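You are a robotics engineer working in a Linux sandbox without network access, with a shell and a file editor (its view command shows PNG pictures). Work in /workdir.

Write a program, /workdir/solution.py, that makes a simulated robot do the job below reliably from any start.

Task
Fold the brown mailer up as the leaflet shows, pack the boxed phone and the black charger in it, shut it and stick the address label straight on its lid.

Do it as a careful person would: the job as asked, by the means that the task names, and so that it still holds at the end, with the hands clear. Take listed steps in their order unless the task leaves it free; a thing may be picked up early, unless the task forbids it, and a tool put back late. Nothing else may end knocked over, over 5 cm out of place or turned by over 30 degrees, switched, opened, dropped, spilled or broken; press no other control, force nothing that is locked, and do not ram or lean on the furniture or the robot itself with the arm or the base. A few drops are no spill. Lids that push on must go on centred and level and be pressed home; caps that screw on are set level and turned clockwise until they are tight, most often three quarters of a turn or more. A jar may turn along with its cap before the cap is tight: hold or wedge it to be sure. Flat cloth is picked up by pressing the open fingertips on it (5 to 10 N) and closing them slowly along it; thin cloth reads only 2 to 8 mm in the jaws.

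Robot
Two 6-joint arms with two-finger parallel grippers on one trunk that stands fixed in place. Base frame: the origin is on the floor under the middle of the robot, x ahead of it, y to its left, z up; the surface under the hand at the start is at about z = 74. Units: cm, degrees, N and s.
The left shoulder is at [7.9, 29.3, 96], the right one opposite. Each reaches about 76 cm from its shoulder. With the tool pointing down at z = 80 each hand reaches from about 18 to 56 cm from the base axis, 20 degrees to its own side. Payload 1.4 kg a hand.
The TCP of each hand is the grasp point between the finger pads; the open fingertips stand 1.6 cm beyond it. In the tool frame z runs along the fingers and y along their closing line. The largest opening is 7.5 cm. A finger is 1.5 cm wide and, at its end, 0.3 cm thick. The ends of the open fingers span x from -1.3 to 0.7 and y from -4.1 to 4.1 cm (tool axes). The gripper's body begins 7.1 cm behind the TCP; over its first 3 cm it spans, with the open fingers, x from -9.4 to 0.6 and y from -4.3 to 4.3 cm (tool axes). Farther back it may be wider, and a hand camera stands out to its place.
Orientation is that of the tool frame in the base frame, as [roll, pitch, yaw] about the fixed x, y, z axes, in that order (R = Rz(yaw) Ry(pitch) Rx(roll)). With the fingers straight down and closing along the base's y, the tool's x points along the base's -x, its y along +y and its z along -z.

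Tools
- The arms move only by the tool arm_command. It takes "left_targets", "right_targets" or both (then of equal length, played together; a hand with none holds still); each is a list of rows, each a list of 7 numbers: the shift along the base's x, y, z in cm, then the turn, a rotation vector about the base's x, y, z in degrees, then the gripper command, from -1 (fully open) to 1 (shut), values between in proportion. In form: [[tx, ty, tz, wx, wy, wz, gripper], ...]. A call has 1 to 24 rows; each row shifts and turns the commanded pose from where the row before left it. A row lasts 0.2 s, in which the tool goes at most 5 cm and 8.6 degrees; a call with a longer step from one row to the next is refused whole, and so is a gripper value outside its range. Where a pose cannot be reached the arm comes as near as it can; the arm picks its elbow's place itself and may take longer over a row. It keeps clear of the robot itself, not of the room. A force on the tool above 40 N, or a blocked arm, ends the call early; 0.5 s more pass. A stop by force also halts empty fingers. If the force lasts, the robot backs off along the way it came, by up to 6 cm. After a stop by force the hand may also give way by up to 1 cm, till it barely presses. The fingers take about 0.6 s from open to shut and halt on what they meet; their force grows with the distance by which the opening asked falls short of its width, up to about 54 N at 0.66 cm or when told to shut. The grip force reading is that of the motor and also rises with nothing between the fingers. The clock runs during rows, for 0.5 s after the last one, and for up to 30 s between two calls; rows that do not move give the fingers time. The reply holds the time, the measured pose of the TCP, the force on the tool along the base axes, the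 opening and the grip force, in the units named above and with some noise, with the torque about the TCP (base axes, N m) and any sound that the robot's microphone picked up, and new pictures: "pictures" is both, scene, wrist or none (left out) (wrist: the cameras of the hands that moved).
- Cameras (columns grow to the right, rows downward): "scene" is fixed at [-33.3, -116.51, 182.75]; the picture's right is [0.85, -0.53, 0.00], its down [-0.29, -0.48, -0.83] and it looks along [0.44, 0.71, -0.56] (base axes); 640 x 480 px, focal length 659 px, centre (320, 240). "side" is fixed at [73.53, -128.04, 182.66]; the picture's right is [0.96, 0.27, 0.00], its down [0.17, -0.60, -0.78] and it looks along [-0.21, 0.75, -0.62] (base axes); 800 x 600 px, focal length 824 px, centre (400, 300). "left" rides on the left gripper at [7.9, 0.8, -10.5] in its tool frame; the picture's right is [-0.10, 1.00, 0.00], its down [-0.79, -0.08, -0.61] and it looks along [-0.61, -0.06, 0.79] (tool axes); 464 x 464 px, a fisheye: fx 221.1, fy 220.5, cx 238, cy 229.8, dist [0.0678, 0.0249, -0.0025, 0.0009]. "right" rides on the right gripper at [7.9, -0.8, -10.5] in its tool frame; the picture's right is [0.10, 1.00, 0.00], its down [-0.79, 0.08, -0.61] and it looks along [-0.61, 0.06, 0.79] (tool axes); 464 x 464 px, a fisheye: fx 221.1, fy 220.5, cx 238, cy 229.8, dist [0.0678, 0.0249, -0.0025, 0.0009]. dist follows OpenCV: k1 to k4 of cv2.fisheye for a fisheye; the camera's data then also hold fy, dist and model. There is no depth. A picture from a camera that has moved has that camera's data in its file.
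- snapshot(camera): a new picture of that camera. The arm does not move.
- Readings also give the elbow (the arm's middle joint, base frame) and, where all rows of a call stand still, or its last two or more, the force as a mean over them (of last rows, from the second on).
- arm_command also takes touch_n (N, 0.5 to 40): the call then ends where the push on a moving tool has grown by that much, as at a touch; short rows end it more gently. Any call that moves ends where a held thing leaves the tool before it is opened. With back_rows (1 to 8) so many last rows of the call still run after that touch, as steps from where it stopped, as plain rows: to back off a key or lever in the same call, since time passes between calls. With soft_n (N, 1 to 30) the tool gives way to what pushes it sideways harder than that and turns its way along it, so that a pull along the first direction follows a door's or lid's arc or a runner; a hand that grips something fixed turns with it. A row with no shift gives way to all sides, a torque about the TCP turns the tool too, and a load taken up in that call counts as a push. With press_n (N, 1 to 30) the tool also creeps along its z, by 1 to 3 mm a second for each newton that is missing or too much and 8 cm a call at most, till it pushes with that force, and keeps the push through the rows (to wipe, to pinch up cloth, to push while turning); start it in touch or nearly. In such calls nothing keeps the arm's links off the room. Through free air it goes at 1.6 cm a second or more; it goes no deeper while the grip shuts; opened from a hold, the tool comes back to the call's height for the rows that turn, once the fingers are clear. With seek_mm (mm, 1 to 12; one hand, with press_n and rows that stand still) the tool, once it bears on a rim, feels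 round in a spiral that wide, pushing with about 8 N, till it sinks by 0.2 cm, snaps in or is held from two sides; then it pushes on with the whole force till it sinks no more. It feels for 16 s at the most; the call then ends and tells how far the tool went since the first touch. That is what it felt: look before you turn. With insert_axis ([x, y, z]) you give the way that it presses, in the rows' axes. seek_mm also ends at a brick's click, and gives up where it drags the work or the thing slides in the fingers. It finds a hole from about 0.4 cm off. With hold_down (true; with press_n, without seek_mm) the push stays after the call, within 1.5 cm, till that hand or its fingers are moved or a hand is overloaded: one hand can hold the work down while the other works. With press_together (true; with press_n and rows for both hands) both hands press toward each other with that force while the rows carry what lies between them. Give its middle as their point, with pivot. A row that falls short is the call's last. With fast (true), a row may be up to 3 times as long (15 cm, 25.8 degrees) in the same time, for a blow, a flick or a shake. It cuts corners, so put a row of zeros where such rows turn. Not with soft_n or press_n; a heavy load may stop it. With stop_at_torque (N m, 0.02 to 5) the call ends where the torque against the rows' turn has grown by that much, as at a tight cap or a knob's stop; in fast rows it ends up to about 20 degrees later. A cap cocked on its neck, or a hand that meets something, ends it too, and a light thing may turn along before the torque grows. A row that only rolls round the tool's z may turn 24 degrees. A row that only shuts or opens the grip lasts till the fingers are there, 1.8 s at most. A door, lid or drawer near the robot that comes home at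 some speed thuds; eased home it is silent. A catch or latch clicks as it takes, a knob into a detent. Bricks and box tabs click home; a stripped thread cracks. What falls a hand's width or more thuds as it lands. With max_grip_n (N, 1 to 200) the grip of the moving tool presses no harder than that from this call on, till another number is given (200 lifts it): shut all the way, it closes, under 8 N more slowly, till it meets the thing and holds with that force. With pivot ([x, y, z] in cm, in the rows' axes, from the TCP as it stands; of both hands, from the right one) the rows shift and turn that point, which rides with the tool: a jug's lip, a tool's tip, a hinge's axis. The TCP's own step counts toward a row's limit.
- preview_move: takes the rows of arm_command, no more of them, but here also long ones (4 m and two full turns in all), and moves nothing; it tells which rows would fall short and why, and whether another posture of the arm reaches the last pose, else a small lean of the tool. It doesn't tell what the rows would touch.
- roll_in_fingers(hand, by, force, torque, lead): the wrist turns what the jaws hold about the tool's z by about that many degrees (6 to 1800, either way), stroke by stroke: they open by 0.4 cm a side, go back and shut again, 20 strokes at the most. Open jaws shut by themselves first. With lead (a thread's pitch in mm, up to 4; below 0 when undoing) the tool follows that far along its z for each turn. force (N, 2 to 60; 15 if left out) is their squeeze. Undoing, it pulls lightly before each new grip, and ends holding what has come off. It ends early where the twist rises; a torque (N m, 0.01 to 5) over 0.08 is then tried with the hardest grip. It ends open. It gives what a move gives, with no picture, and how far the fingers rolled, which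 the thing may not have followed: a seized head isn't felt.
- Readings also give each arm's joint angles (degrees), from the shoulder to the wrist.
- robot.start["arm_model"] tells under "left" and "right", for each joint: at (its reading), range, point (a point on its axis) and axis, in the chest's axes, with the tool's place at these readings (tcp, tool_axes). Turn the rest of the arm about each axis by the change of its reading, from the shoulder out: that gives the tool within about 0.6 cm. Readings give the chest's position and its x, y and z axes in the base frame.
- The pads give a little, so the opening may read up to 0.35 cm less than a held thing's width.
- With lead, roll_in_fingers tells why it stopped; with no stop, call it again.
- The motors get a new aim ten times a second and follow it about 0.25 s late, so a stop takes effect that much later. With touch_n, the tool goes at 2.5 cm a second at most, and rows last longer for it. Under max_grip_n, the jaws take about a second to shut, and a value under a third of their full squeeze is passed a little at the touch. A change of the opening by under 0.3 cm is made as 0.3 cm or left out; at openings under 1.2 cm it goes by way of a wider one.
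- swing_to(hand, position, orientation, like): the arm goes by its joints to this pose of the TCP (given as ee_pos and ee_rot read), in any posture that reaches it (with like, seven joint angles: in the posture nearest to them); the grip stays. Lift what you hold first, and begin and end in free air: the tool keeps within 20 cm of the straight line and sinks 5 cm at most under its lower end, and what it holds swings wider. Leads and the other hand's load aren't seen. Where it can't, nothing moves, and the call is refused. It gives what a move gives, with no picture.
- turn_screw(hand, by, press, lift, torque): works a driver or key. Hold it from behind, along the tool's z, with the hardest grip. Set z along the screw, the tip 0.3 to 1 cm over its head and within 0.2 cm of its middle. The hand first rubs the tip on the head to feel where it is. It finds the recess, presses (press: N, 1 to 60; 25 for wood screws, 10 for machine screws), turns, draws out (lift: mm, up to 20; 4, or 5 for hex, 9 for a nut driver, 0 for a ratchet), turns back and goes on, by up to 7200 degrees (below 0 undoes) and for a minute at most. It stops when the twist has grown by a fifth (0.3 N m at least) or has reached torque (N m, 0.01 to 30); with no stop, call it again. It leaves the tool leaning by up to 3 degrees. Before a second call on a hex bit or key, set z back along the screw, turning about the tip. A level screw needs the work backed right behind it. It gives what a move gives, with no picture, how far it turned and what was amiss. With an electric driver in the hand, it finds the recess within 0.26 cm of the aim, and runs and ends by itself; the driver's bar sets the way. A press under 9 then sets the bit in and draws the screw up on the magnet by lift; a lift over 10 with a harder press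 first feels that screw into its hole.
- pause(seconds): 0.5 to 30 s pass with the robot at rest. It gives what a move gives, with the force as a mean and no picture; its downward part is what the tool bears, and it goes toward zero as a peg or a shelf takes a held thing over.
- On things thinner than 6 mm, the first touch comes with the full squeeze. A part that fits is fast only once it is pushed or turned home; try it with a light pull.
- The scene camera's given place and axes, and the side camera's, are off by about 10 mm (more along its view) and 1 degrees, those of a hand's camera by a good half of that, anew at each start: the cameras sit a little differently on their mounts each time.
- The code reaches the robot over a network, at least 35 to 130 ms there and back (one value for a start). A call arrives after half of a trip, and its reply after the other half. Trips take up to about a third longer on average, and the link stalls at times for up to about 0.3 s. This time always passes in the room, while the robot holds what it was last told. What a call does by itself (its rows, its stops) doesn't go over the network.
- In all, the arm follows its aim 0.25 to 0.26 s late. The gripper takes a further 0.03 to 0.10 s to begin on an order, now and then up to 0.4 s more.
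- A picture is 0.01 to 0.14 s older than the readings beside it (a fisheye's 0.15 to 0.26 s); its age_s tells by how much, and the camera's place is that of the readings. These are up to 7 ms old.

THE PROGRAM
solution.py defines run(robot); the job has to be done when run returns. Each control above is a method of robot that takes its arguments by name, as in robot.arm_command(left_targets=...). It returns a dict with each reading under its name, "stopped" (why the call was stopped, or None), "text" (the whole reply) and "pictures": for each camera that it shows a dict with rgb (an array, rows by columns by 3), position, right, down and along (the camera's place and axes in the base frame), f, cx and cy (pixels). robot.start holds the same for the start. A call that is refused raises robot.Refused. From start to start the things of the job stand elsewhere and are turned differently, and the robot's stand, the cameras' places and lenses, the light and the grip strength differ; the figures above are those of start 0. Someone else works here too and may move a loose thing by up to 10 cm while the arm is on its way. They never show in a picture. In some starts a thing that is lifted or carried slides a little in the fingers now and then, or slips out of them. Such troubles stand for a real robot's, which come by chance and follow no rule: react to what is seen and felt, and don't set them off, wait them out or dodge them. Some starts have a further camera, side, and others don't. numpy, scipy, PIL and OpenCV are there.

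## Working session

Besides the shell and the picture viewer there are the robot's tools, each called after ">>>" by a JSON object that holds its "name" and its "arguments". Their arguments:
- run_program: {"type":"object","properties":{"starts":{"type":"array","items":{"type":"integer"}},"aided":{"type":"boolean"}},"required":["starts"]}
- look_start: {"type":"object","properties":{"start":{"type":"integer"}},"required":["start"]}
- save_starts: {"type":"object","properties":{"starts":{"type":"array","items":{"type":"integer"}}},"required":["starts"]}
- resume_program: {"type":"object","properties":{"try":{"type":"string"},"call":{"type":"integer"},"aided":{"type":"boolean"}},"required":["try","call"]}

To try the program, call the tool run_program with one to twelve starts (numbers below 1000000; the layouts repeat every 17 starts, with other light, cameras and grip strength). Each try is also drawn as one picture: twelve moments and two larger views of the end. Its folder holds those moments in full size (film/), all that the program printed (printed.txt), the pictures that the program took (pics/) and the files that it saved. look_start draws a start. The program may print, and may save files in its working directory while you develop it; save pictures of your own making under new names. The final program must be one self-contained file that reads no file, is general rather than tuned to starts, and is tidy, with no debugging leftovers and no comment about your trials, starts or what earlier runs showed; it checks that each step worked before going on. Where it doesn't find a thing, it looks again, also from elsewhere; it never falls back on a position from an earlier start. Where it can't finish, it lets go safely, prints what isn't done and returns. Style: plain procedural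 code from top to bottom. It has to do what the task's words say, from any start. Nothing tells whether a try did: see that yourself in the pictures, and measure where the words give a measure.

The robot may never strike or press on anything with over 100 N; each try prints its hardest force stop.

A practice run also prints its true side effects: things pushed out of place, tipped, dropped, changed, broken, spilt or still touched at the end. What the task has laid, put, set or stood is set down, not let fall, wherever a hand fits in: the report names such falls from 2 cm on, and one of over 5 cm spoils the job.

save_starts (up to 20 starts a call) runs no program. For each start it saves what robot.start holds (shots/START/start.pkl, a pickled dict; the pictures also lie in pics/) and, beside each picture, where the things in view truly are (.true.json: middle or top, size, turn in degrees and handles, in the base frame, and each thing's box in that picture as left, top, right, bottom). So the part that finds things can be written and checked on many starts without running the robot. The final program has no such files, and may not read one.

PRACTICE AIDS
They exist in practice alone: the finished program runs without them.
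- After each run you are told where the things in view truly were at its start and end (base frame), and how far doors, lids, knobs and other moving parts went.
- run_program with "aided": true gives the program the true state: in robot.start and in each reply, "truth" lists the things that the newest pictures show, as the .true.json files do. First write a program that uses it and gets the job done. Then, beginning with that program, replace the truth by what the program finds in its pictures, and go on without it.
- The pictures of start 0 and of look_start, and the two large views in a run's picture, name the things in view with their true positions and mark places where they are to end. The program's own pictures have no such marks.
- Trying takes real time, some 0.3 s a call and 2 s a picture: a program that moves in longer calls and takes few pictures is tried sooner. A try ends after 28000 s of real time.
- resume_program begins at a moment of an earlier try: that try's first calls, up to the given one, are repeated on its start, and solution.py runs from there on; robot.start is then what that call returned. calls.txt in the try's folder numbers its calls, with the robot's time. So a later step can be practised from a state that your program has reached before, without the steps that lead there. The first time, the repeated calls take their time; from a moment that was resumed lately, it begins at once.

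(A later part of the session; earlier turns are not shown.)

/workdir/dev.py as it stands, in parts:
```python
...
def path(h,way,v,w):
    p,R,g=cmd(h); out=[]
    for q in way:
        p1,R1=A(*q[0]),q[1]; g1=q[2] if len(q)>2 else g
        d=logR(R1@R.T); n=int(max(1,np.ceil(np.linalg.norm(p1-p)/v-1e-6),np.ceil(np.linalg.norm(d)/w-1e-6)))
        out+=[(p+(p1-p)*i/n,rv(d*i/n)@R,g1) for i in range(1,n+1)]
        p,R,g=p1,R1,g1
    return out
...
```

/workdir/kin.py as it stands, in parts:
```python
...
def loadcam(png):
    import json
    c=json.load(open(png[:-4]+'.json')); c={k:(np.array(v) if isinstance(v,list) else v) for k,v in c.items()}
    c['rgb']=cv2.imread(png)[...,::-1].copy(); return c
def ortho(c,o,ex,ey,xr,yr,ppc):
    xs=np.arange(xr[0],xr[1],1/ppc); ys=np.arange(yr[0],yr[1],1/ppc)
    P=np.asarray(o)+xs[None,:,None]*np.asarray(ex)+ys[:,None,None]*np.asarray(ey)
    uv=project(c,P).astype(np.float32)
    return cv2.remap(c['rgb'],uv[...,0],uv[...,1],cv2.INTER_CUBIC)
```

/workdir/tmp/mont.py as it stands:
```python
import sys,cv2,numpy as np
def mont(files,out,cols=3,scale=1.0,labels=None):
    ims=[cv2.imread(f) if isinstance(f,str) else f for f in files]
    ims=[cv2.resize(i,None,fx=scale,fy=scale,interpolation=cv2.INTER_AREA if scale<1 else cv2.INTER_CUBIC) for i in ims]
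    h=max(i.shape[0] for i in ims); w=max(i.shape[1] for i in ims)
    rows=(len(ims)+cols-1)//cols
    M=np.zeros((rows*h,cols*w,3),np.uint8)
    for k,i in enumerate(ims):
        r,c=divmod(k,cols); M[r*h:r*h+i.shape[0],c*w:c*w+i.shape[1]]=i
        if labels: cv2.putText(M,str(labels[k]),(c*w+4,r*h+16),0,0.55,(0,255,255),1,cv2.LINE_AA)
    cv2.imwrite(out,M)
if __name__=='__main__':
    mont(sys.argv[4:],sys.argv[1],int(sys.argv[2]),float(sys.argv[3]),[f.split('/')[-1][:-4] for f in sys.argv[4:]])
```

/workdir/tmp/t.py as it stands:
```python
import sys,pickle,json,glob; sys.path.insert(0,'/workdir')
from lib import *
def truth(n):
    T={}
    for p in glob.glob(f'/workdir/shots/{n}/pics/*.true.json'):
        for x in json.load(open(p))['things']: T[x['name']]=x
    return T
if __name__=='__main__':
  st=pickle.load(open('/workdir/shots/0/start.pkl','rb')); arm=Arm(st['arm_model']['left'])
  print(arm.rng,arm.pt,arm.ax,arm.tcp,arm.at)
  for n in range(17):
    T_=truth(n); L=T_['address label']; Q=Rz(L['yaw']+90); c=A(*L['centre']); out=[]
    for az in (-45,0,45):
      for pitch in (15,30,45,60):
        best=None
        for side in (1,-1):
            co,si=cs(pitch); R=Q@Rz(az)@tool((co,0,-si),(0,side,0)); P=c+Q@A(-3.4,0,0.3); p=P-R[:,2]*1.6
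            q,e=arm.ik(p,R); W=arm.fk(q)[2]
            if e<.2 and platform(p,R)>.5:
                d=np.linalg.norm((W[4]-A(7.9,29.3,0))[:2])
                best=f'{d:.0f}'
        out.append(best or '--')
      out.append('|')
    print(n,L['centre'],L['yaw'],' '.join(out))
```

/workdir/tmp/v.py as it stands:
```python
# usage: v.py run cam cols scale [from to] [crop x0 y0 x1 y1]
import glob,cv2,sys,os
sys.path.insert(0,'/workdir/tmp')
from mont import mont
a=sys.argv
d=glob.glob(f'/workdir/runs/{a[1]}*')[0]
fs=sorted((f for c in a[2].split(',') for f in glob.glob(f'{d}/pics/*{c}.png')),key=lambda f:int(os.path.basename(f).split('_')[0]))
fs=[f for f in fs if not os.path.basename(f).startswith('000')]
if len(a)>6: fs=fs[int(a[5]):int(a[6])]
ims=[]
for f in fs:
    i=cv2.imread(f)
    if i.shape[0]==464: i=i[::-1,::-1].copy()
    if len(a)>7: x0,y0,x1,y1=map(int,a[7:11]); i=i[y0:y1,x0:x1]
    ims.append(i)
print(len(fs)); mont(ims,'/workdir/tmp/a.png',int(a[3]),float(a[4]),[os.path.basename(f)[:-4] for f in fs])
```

>>> {"name": "resume_program", "arguments": {"try": "064_start0", "call": 321, "aided": true}}

```text
start 0: the program ran to its end; ended at 448 s after 14 calls; force stops 0; side effects: black charger was let fall 2 cm into its place; picture: runs/065_start0/film.png
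truly, at the start (base frame, cm): brown mailer middle [36.8, 4.6, 74.1], turned -67.0 degrees; boxed phone middle [41.8, -31.6, 74.8], turned -22.0 degrees; brown mailer inside top [37.1, 4.8, 74.3], turned -67.0 degrees; black charger middle [25.6, -16.5, 75.0], turned -101.0 degrees; address label middle [35.1, 44.9, 81.5], turned -98.0 degrees; brown mailer left outer wall middle [31.7, 16.7, 74.1], turned to -0.0 degrees (shut 90.0, open 0.0); brown mailer right front ear middle [33.5, -9.6, 74.1], turned to -0.0 degrees (shut 90.0, open 0.0); brown mailer left back ear middle [40.0, 18.9, 74.1], turned to 0.0 degrees (shut 90.0, open 0.0); brown mailer left wall top middle [30.3, 20.0, 74.1], turned to 0.0 degrees (shut 90.0, open 0.0); brown mailer left inner wall middle [29.0, 23.3, 74.1], turned to 0.0 degrees (shut 90.0, open 0.0); brown mailer left front ear middle [24.3, 12.3, 74.1], turned to -0.0 degrees (shut 90.0, open 0.0); brown mailer back wall middle [44.8, 8.0, 74.1], turned to -0.0 degrees (shut 90.0, open 0.0); brown mailer right outer wall middle [41.8, -7.4, 74.1], turned to -0.0 degrees (shut 90.0, open 0.0); brown mailer right wall top middle [43.2, -10.8, 74.1], turned to 0.0 degrees (shut 90.0, open 0.0); brown mailer left lid wing middle [48.3, 21.5, 74.1], turned to 0.0 degrees (shut 90.0, open 0.0); brown mailer right inner wall middle [44.6, -14.0, 74.1], turned to 0.0 degrees (shut 90.0, open 0.0)
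truly, at the end (base frame, cm): brown mailer middle [37.4, 5.8, 74.1], turned -94.0 degrees; address label middle [35.1, 44.9, 81.5], turned -98.0 degrees; label feeder middle [38.7, 44.4, 77.7], turned -98.0 degrees; brown mailer right wall top middle [36.7, -3.7, 80.7], turned to 81.2 degrees (shut 90.0, open 0.0); brown mailer right outer wall middle [36.7, -4.0, 77.4], turned to 89.6 degrees (shut 90.0, open 0.0); brown mailer left wall top middle [38.0, 15.3, 80.7], turned to 81.8 degrees (shut 90.0, open 0.0); brown mailer left outer wall middle [38.0, 15.6, 77.4], turned to 89.6 degrees (shut 90.0, open 0.0); brown mailer left inner wall middle [37.9, 14.9, 77.6], turned to 97.5 degrees (shut 90.0, open 0.0); brown mailer left lid wing middle [38.0, 14.4, 78.0], turned to 92.3 degrees (shut 90.0, open 0.0); brown mailer lid middle [37.4, 5.8, 80.4], turned to 91.3 degrees (shut 90.0, open 0.0); brown mailer front wall middle [31.9, 6.2, 77.4], turned to 89.2 degrees (shut 90.0, open 0.0); brown mailer tuck flap middle [32.2, 6.1, 77.3], turned to 88.3 degrees (shut 90.0, open 0.0); brown mailer back wall middle [42.7, 5.5, 77.4], turned to 91.2 degrees (shut 90.0, open 0.0); key mat middle [41.9, -59.5, 78.7], turned -90.0 degrees; inner frame middle [44.8, -59.5, 78.1], turned -90.0 degrees; front cover middle [44.8, -59.5, 78.2], turned -90.0 degrees
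truly, parts that move: brown mailer left outer wall turns from 90 (shut) to 0 (open) degrees: -0 at the start, -0 to 89.6 on the way, 89.6 at the end; brown mailer right front ear turns from 90 (shut) to 0 (open) degrees: -0 at the start, -0 to 89.5 on the way, 89.5 at the end; brown mailer left back ear turns from 90 (shut) to 0 (open) degrees: 0 at the start, 0 to 0 on the way, 0 at the end; brown mailer left wall top turns from 90 (shut) to 0 (open) degrees: 0 at the start, 0 to 81.8 on the way, 81.8 at the end; brown mailer left inner wall turns from 90 (shut) to 0 (open) degrees: 0 at the start, 0 to 97.5 on the way, 97.5 at the end; brown mailer left front ear turns from 90 (shut) to 0 (open) degrees: -0 at the start, -0 to -0 on the way, -0 at the end; brown mailer back wall turns from 90 (shut) to 0 (open) degrees: -0 at the start, -0 to 91.2 on the way, 91.2 at the end; brown mailer right outer wall turns from 90 (shut) to 0 (open) degrees: -0 at the start, -0 to 89.6 on the way, 89.6 at the end
 is now the measured one
#315 in l lag [0. 0. 0.] [0. 0. 0.] F [ 1. -2.  2.] w 4.0 
#316  [left] bw=91 fw=89 l=91 liw=98 llw=92 low=90 lwt=82 rfe=90 riw=98 rlw=93 row=90 rwt=81 tf=88
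#317  [side] bw=91 fw=89 l=91 liw=98 llw=92 low=90 lwt=82 rfe=90 riw=98 rlw=93 row=90 rwt=81 tf=88
ODD the left forearm leant o  n something, up to 29 N
ODD hardest press of base, t 46 N runk or arm so far
STOP stopped in row 3 (left hand): the arm was blocked (forearm on something outside); the commanded pose is now the measured one
#318 pinch l lag [0. 0. 0.] [0. 0. 0.] F [ 0. -1.  0.] w 0.0 
#319  [left] bw=91 fw=89 l=91 liw=98 low=90 lwt=82 rfe=90 riw=98 rlw=93 row=90 rwt=81 tf=88
{'name': 'address label', 'centre': [35.1, 44.9, 81.5], 'size': [9.6, 9.2, 0.0], 'yaw': -98.0, 'tilt': 0, 'foot_top_z': [81.4, 81.6]}
ODD the left forearm leant o  n something, up to 46 N
ODD hardest press of base, t 46 N runk or arm so far
STOP stopped in row 6 (left hand): the arm was blocked (forearm on something outside); the commanded pose is now the measured one
#320 2 l lag [0. 0. 0.] [0. 0. 0.] F [-1. -4.  1.] w 0.0 
#321  [side] bw=91 fw=89 l=91 liw=98 low=90 lwt=82 rfe=90 riw=98 rlw=93 row=90 rwt=81 tf=88
{'name': 'address label', 'centre': [35.1, 44.9, 81.5], 'size': [9.6, 9.2, 0.0], 'yaw': -98.0, 'tilt': 0, 'foot_top_z': [81.4, 81.6]}
ODD the left forearm leant o  n something, up to 46 N
ODD hardest press of base, t 46 N runk or arm so far
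STOP stopped in row 5 (left hand): the arm was blocked (forearm on something outside); the commanded pose is now the measured one
#322 5 l lag [0. 0. 0.] [0. 0. 0.] F [-1. -3.  1.] w 0.0 
#323  [side] bw=91 fw=89 l=91 liw=98 low=90 lwt=82 rfe=90 riw=98 rlw=93 row=90 rwt=81 tf=88
{'name': 'address label', 'centre': [35.1, 44.9, 81.5], 'size': [9.6, 9.2, 0.0], 'yaw': -98.0, 'tilt': 0, 'foot_top_z': [81.4, 81.6]}
ODD the left forearm leant o  n something, up to 44 N
ODD hardest press of base, t 46 N runk or arm so far
STOP stopped in row 6 (left hand): the arm was blocked (forearm on something outside); the commanded pose is now the measured one
#324 10 l lag [0. 0. 0.] [0. 0. 0.] F [ 1. -3.  1.] w 0.0 
#325  [side] bw=91 fw=89 l=91 liw=98 low=90 lwt=82 rfe=90 riw=98 rlw=93 row=90 rwt=81 tf=88
#326  [left] M=(37.4, 5.8, 74.1, -94.0, 0) bw=91 fw=89 l=91 liw=98 llw=92 low=90 lwt=82 rfe=90 riw=98 rlw=93 row=90 rwt=81 tf=88
{'name': 'address label', 'centre': [35.1, 44.9, 81.5], 'size': [9.6, 9.2, 0.0], 'yaw': -98.0, 'tilt': 0, 'foot_top_z': [81.4, 81.6]}
```

```bash
cd /workdir; head -12 runs/065*/printed.txt; python tmp/v.py 065 left,side 3 1.0 0 3
```

```text
resumed 437.1 437.0
ODD the left forearm leant o  n something, up to 74 N
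STOP stopped in row 12 (left hand): the arm was blocked; the commanded pose is now the measured one
#314  [left] bw=91 fw=89 l=91 liw=98 llw=92 low=90 lwt=82 rfe=90 riw=98 rlw=93 row=90 rwt=81 tf=88
ODD the left forearm leant o  n something, up to 46 N
ODD hardest press of base, t 46 N runk or arm so far
STOP stopped in row 5 (left hand): the arm was blocked (forearm on something outside); the commanded pose is now the measured one
#315 in l lag [0. 0. 0.] [0. 0. 0.] F [ 1. -2.  2.] w 4.0 
#316  [left] bw=91 fw=89 l=91 liw=98 llw=92 low=90 lwt=82 rfe=90 riw=98 rlw=93 row=90 rwt=81 tf=88
#317  [side] bw=91 fw=89 l=91 liw=98 llw=92 low=90 lwt=82 rfe=90 riw=98 rlw=93 row=90 rwt=81 tf=88
ODD the left forearm leant o  n something, up to 29 N
ODD hardest press of base, t 46 N runk or arm so far
3
```

View /workdir/tmp/a.png

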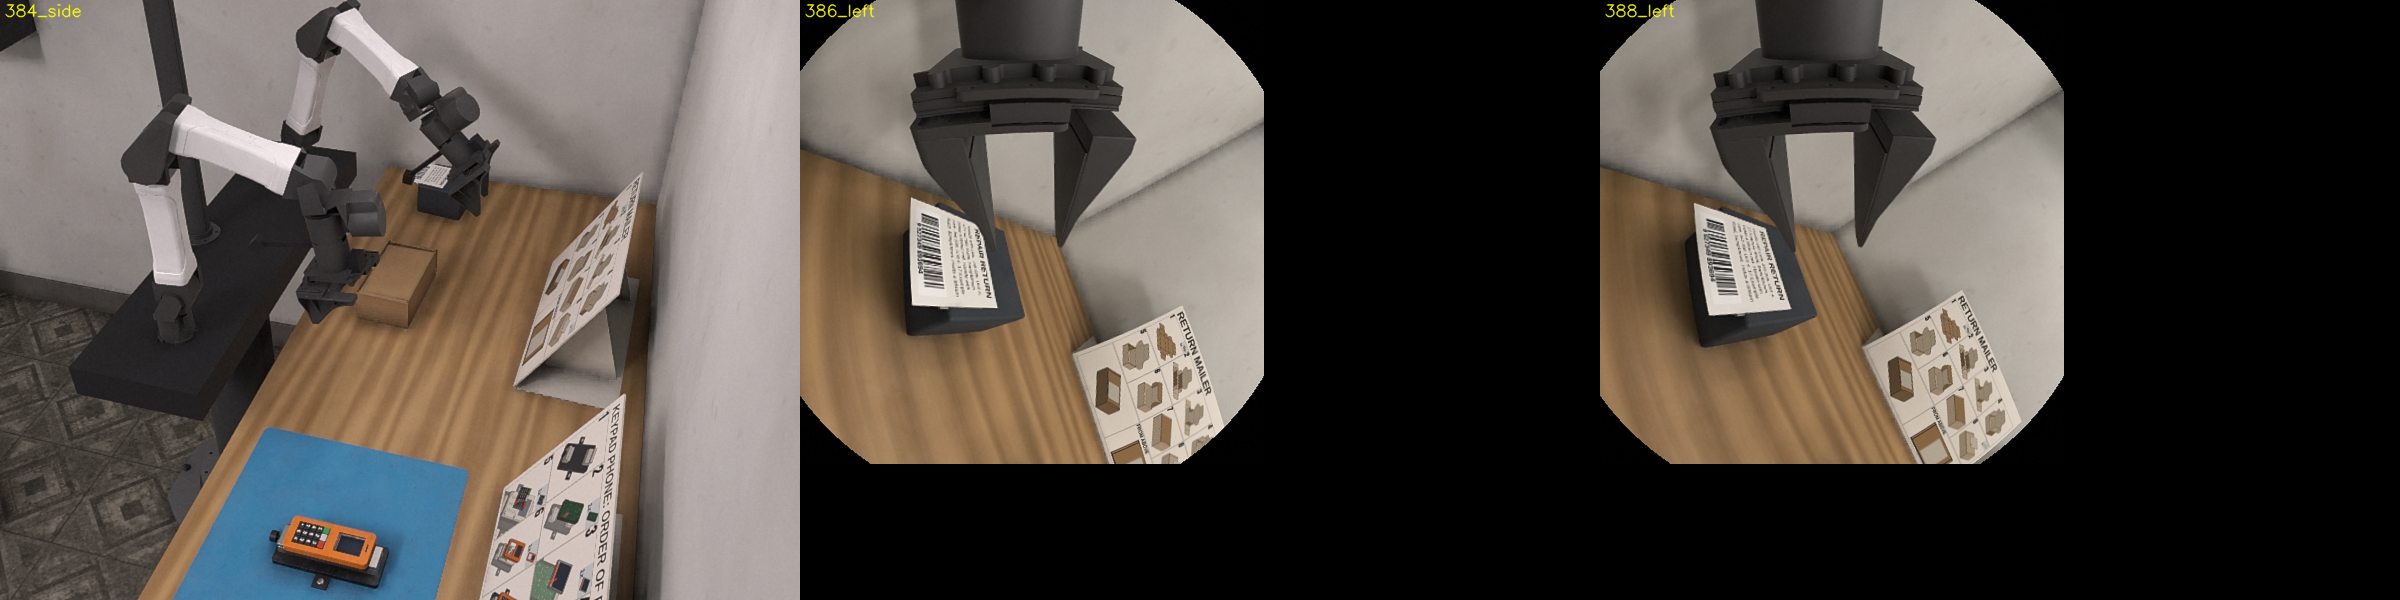

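```bash
cd /workdir; python tmp/v.py 065 side 2 1.6 1 3 150 0 650 300; python - <<'E'
import sys,pickle; sys.path.insert(0,'/workdir')
from lib import *
log=pickle.load(open('runs/065_start0/state.pkl','rb'))
st=pickle.load(open('/workdir/shots/0/start.pkl','rb')); arm=Arm(st['arm_model']['left'])
for k in sorted(log)[-14:-6]:
    v=pickle.loads(log[k]); p,R,g=v['cmd']['left']; q,e=arm.ik(p,R); print(k,p,q.round(0),arm.fk(q)[2][2:5].round(0).tolist())
E
```

```text
2
422.4 [36.64 37.26 95.58] [-13.  10.  99.  62.  87. -14.] [[12.0, 31.0, 122.0], [37.0, 37.0, 120.0], [42.0, 38.0, 113.0]]
425.5 [36.64 37.26 95.58] [-13.  10.  99.  62.  87. -14.] [[12.0, 31.0, 122.0], [37.0, 37.0, 120.0], [42.0, 38.0, 113.0]]
426.7 [36. 40. 92.] [-18.  11. 105.  54.  87. -17.] [[13.0, 32.0, 122.0], [36.0, 40.0, 116.0], [41.0, 41.0, 110.0]]
430.1 [36. 40. 92.] [-20.  -8. 128.  34. 101.  71.] [[5.0, 29.0, 122.0], [27.0, 38.0, 115.0], [33.0, 40.0, 110.0]]
432.4 [38. 38. 87.] [ -8.  -8. 152. -11. 111.  34.] [[5.0, 30.0, 122.0], [24.0, 32.0, 106.0], [32.0, 33.0, 104.0]]
435.1 [40. 25. 95.] [  9.   7. 104.  49.  93.   8.] [[11.0, 29.0, 122.0], [36.0, 25.0, 119.0], [42.0, 24.0, 113.0]]
437.0 [52. 14. 95.] [ 23.  20.  96.  21. 106.  17.] [[16.0, 26.0, 121.0], [39.0, 16.0, 115.0], [46.0, 13.0, 113.0]]
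437.1 [52. 14. 95.] [ 23.  20.  96.  21. 106.  17.] [[16.0, 26.0, 121.0], [39.0, 16.0, 115.0], [46.0, 13.0, 113.0]]
```

View /workdir/tmp/a.png

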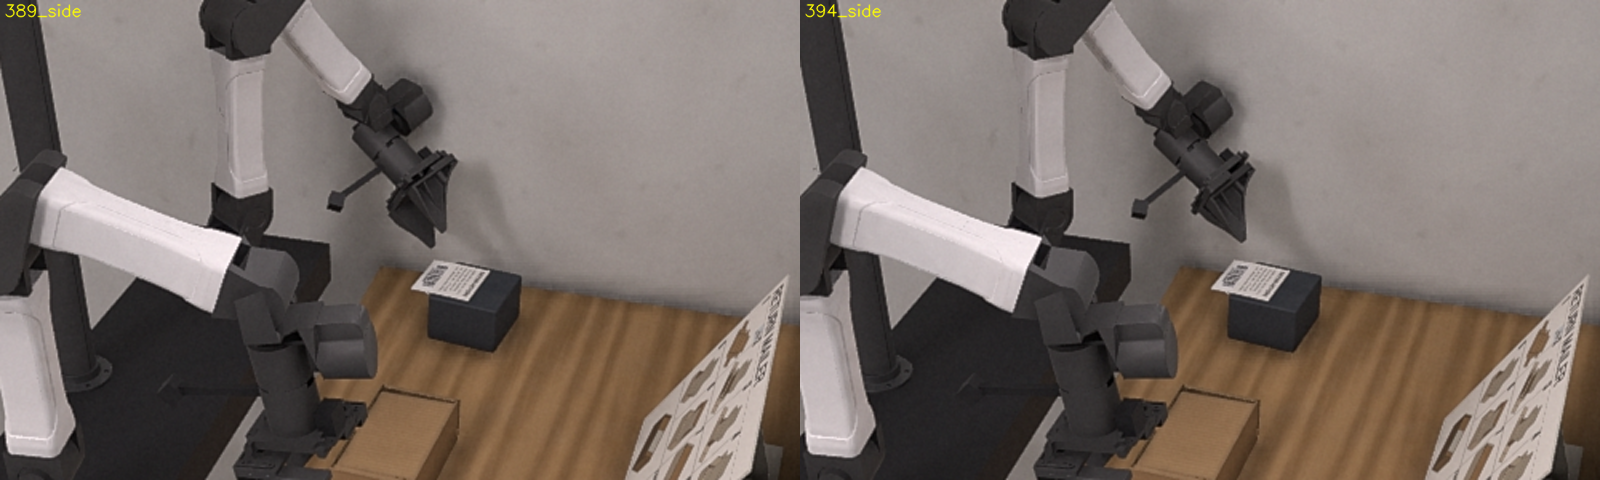

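```bash
cd /workdir
python - <<'E'
import sys,glob,cv2; sys.path.insert(0,'/workdir/tmp')
from mont import mont
ims=[cv2.imread(glob.glob(f'/workdir/shots/{n}/pics/*scene.png')[0]) for n in range(17)]
mont(ims[:9],'/workdir/tmp/a.png',3,1.0,[str(n) for n in range(9)])
mont(ims[9:],'/workdir/tmp/b.png',3,1.0,[str(n) for n in range(9,17)])
for n in range(17): print(n,[f.split('_')[-1] for f in glob.glob(f'/workdir/shots/{n}/pics/*.png')],end=';')
E
```

```text
0 ['scene.png', 'left.png', 'right.png', 'side.png'];1 ['scene.png', 'left.png', 'right.png', 'side.png'];2 ['scene.png', 'left.png', 'right.png', 'side.png'];3 ['scene.png', 'left.png', 'right.png', 'side.png'];4 ['scene.png', 'left.png', 'right.png', 'side.png'];5 ['scene.png', 'left.png', 'right.png', 'side.png'];6 ['scene.png', 'left.png', 'right.png', 'side.png'];7 ['scene.png', 'left.png', 'right.png', 'side.png'];8 ['scene.png', 'left.png', 'right.png', 'side.png'];9 ['scene.png', 'left.png', 'right.png', 'side.png'];10 ['scene.png', 'left.png', 'right.png', 'side.png'];11 ['scene.png', 'left.png', 'right.png', 'side.png'];12 ['scene.png', 'left.png', 'right.png', 'side.png'];13 ['scene.png', 'left.png', 'right.png', 'side.png'];14 ['scene.png', 'left.png', 'right.png', 'side.png'];15 ['scene.png', 'left.png', 'right.png', 'side.png'];16 ['scene.png', 'left.png', 'right.png', 'side.png'];
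```

View /workdir/tmp/a.png

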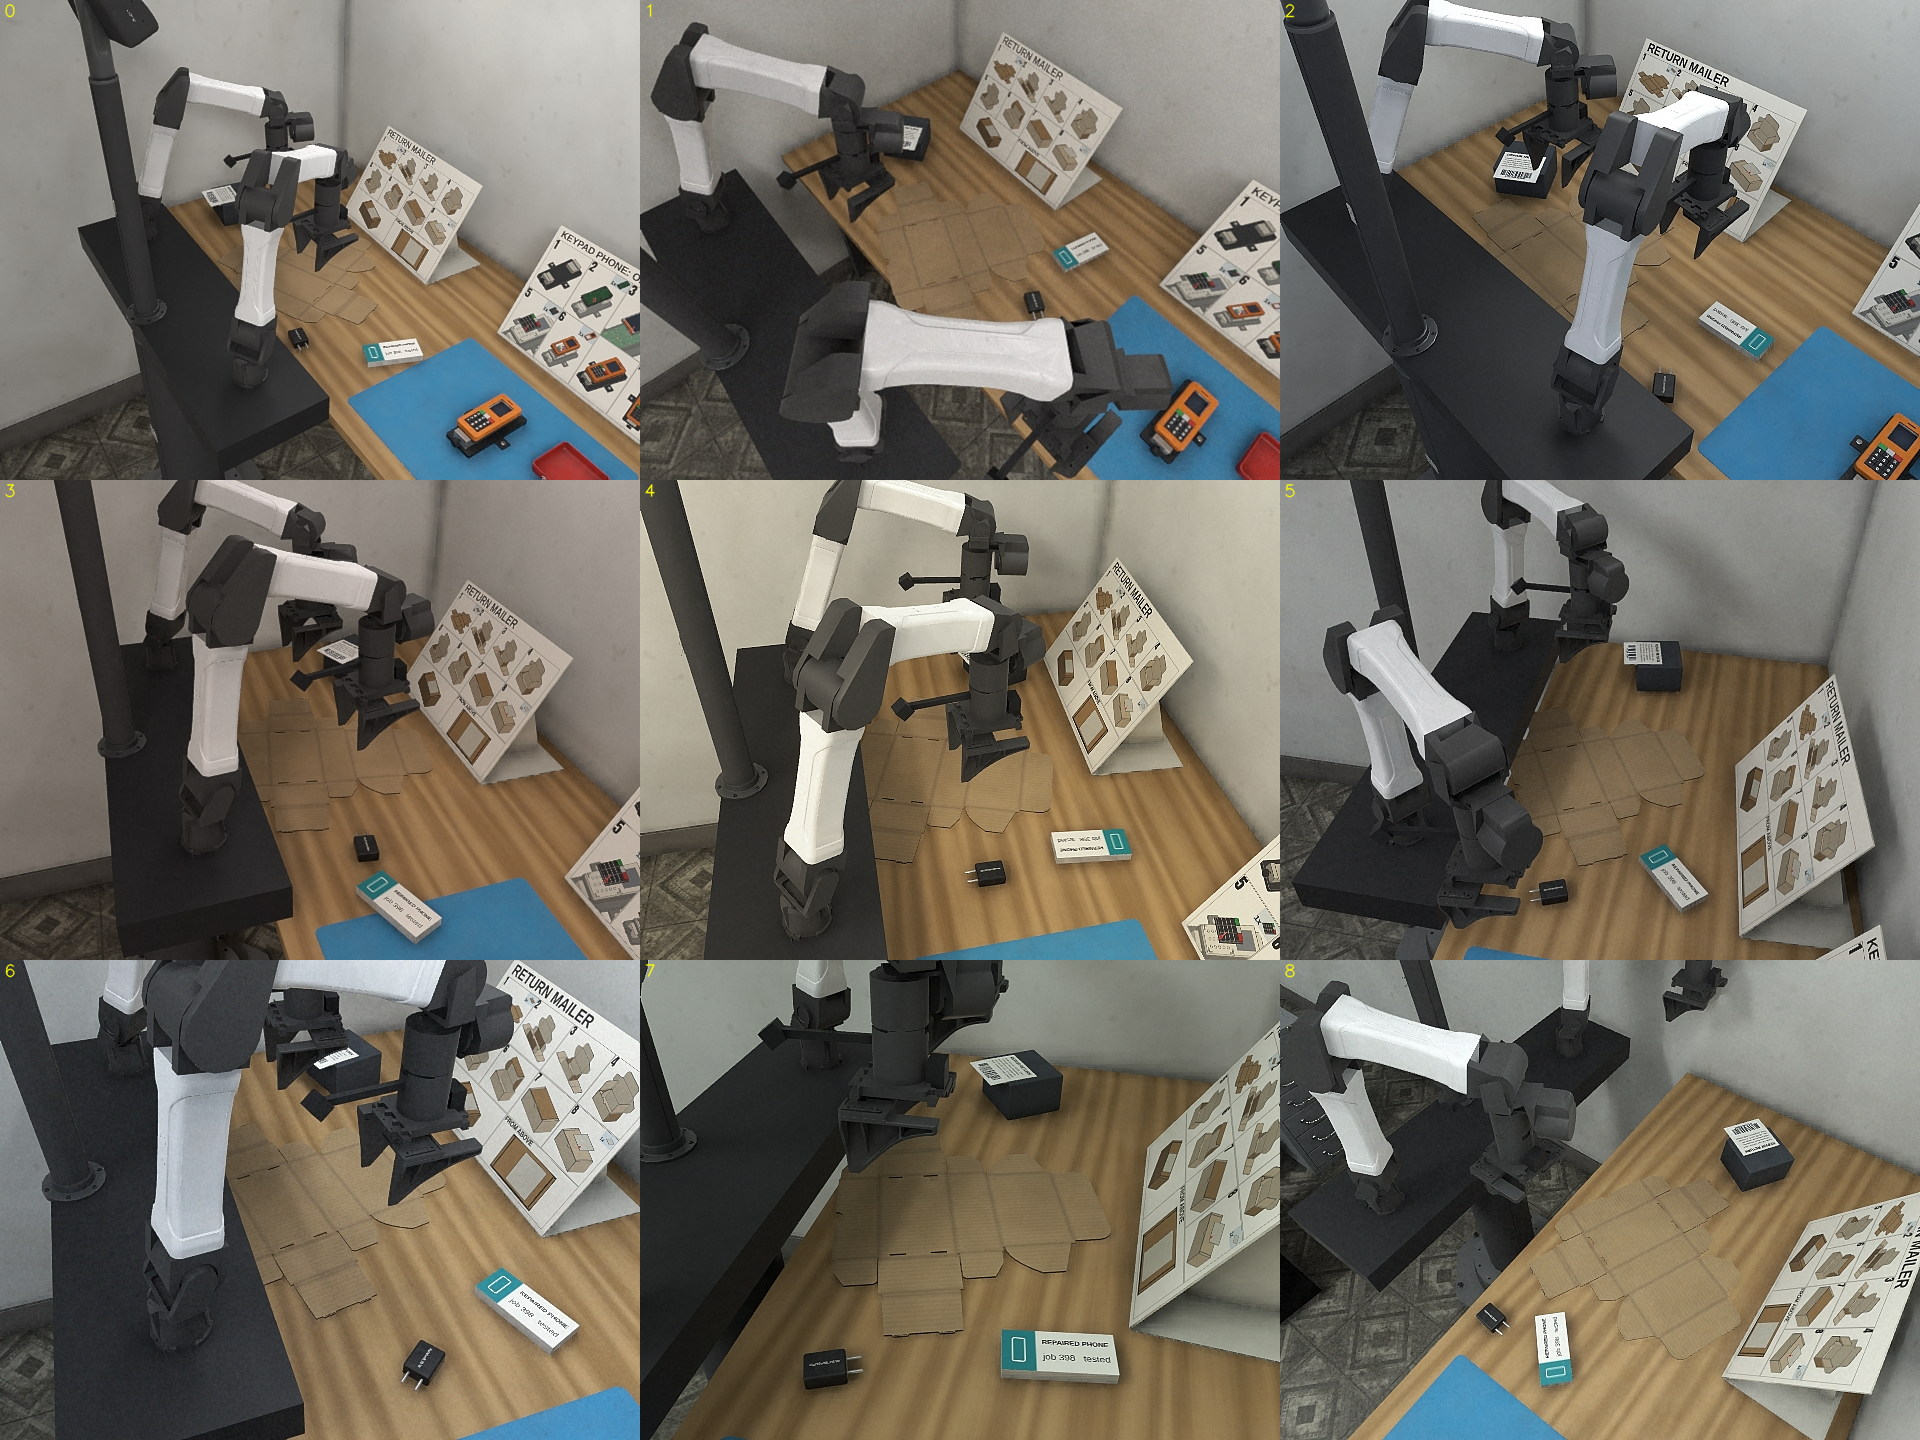

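View /workdir/tmp/b.png

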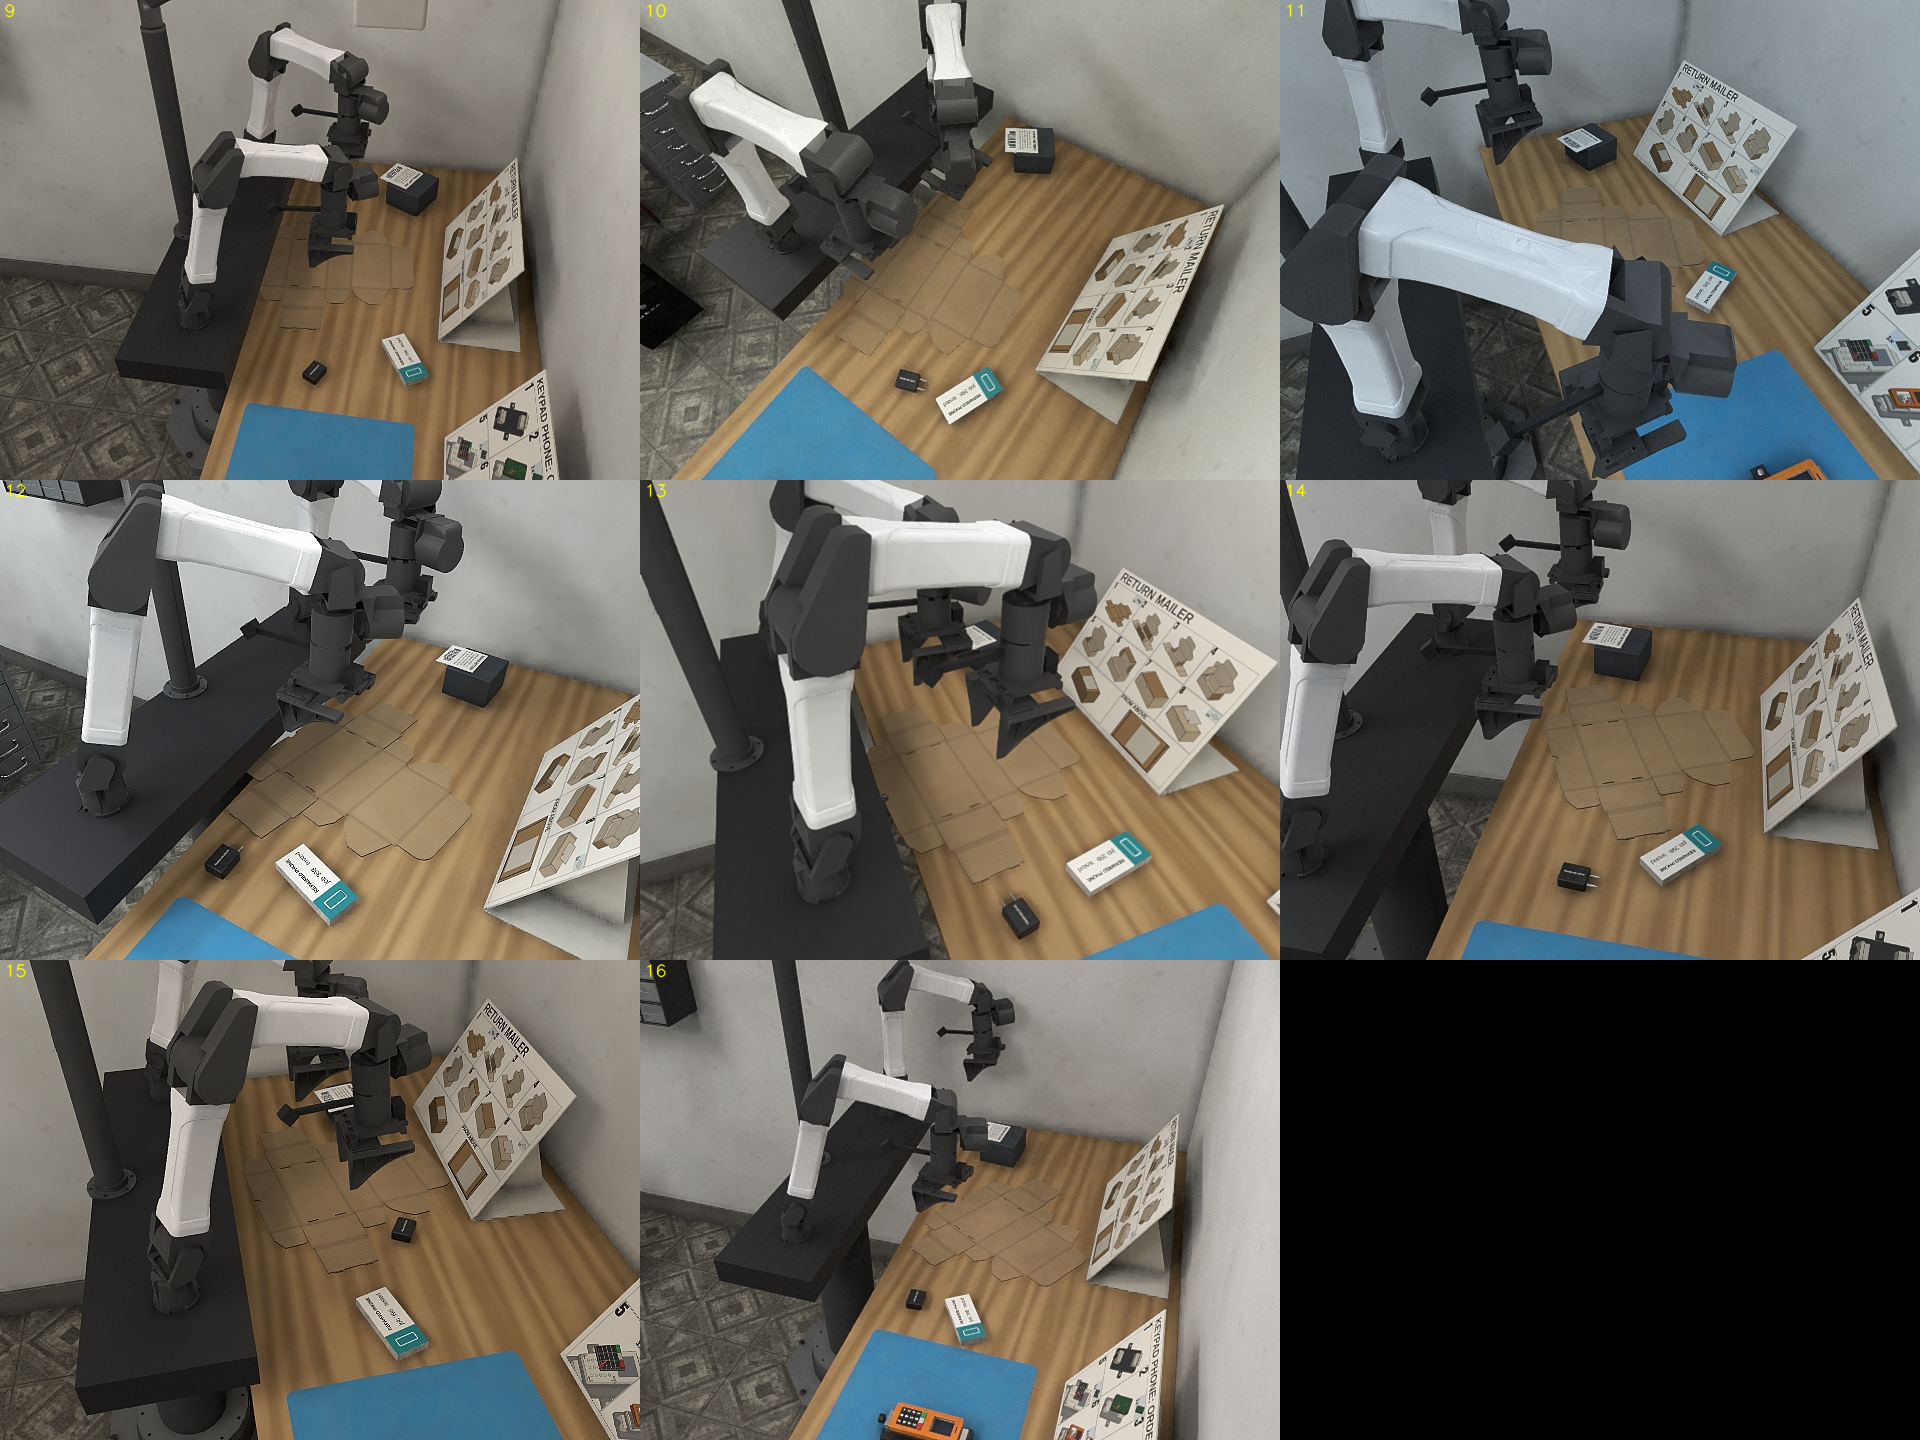

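```bash
cd /workdir; cat > tmp/t1.py <<'E'
import sys,glob; sys.path.insert(0,'/workdir'); sys.path.insert(0,'/workdir/tmp')
from lib import *
from t import truth
from mont import mont
ims=[]
for n in range(17):
    T_=truth(n); print(n,{k:(v['centre'][:2],v['yaw']) for k,v in T_.items() if k in('leaflet','label feeder','phone body')})
    c=loadcam(glob.glob(f'/workdir/shots/{n}/pics/*side.png')[0])
    im=ortho(c,(100,75,74),(0,-1,0),(-1,0,0),(0,135),(0,100),3.4)[...,::-1].copy()
    for x in range(0,101,20): cv2.line(im,(0,int((100-x)*3.4)),(999,int((100-x)*3.4)),(255,255,0),1)
    for y in range(-60,76,20): cv2.line(im,(int((75-y)*3.4),0),(int((75-y)*3.4),999),(255,255,0) if y else (0,0,255),1)
    ims.append(im)
mont(ims,'/workdir/tmp/a.png',4,1.0,[str(n) for n in range(17)])
E
python tmp/t1.py
```

```text
0 {}
1 {}
2 {}
3 {}
4 {}
5 {'phone body': ([39.8, -64.5], -90.0)}
6 {}
7 {}
8 {'label feeder': ([60.1, 32.0], -124.0)}
9 {}
10 {}
11 {'phone body': ([54.8, -54.5], -90.0)}
12 {}
13 {}
14 {}
15 {}
16 {'label feeder': ([39.8, 35.5], -96.0)}
```

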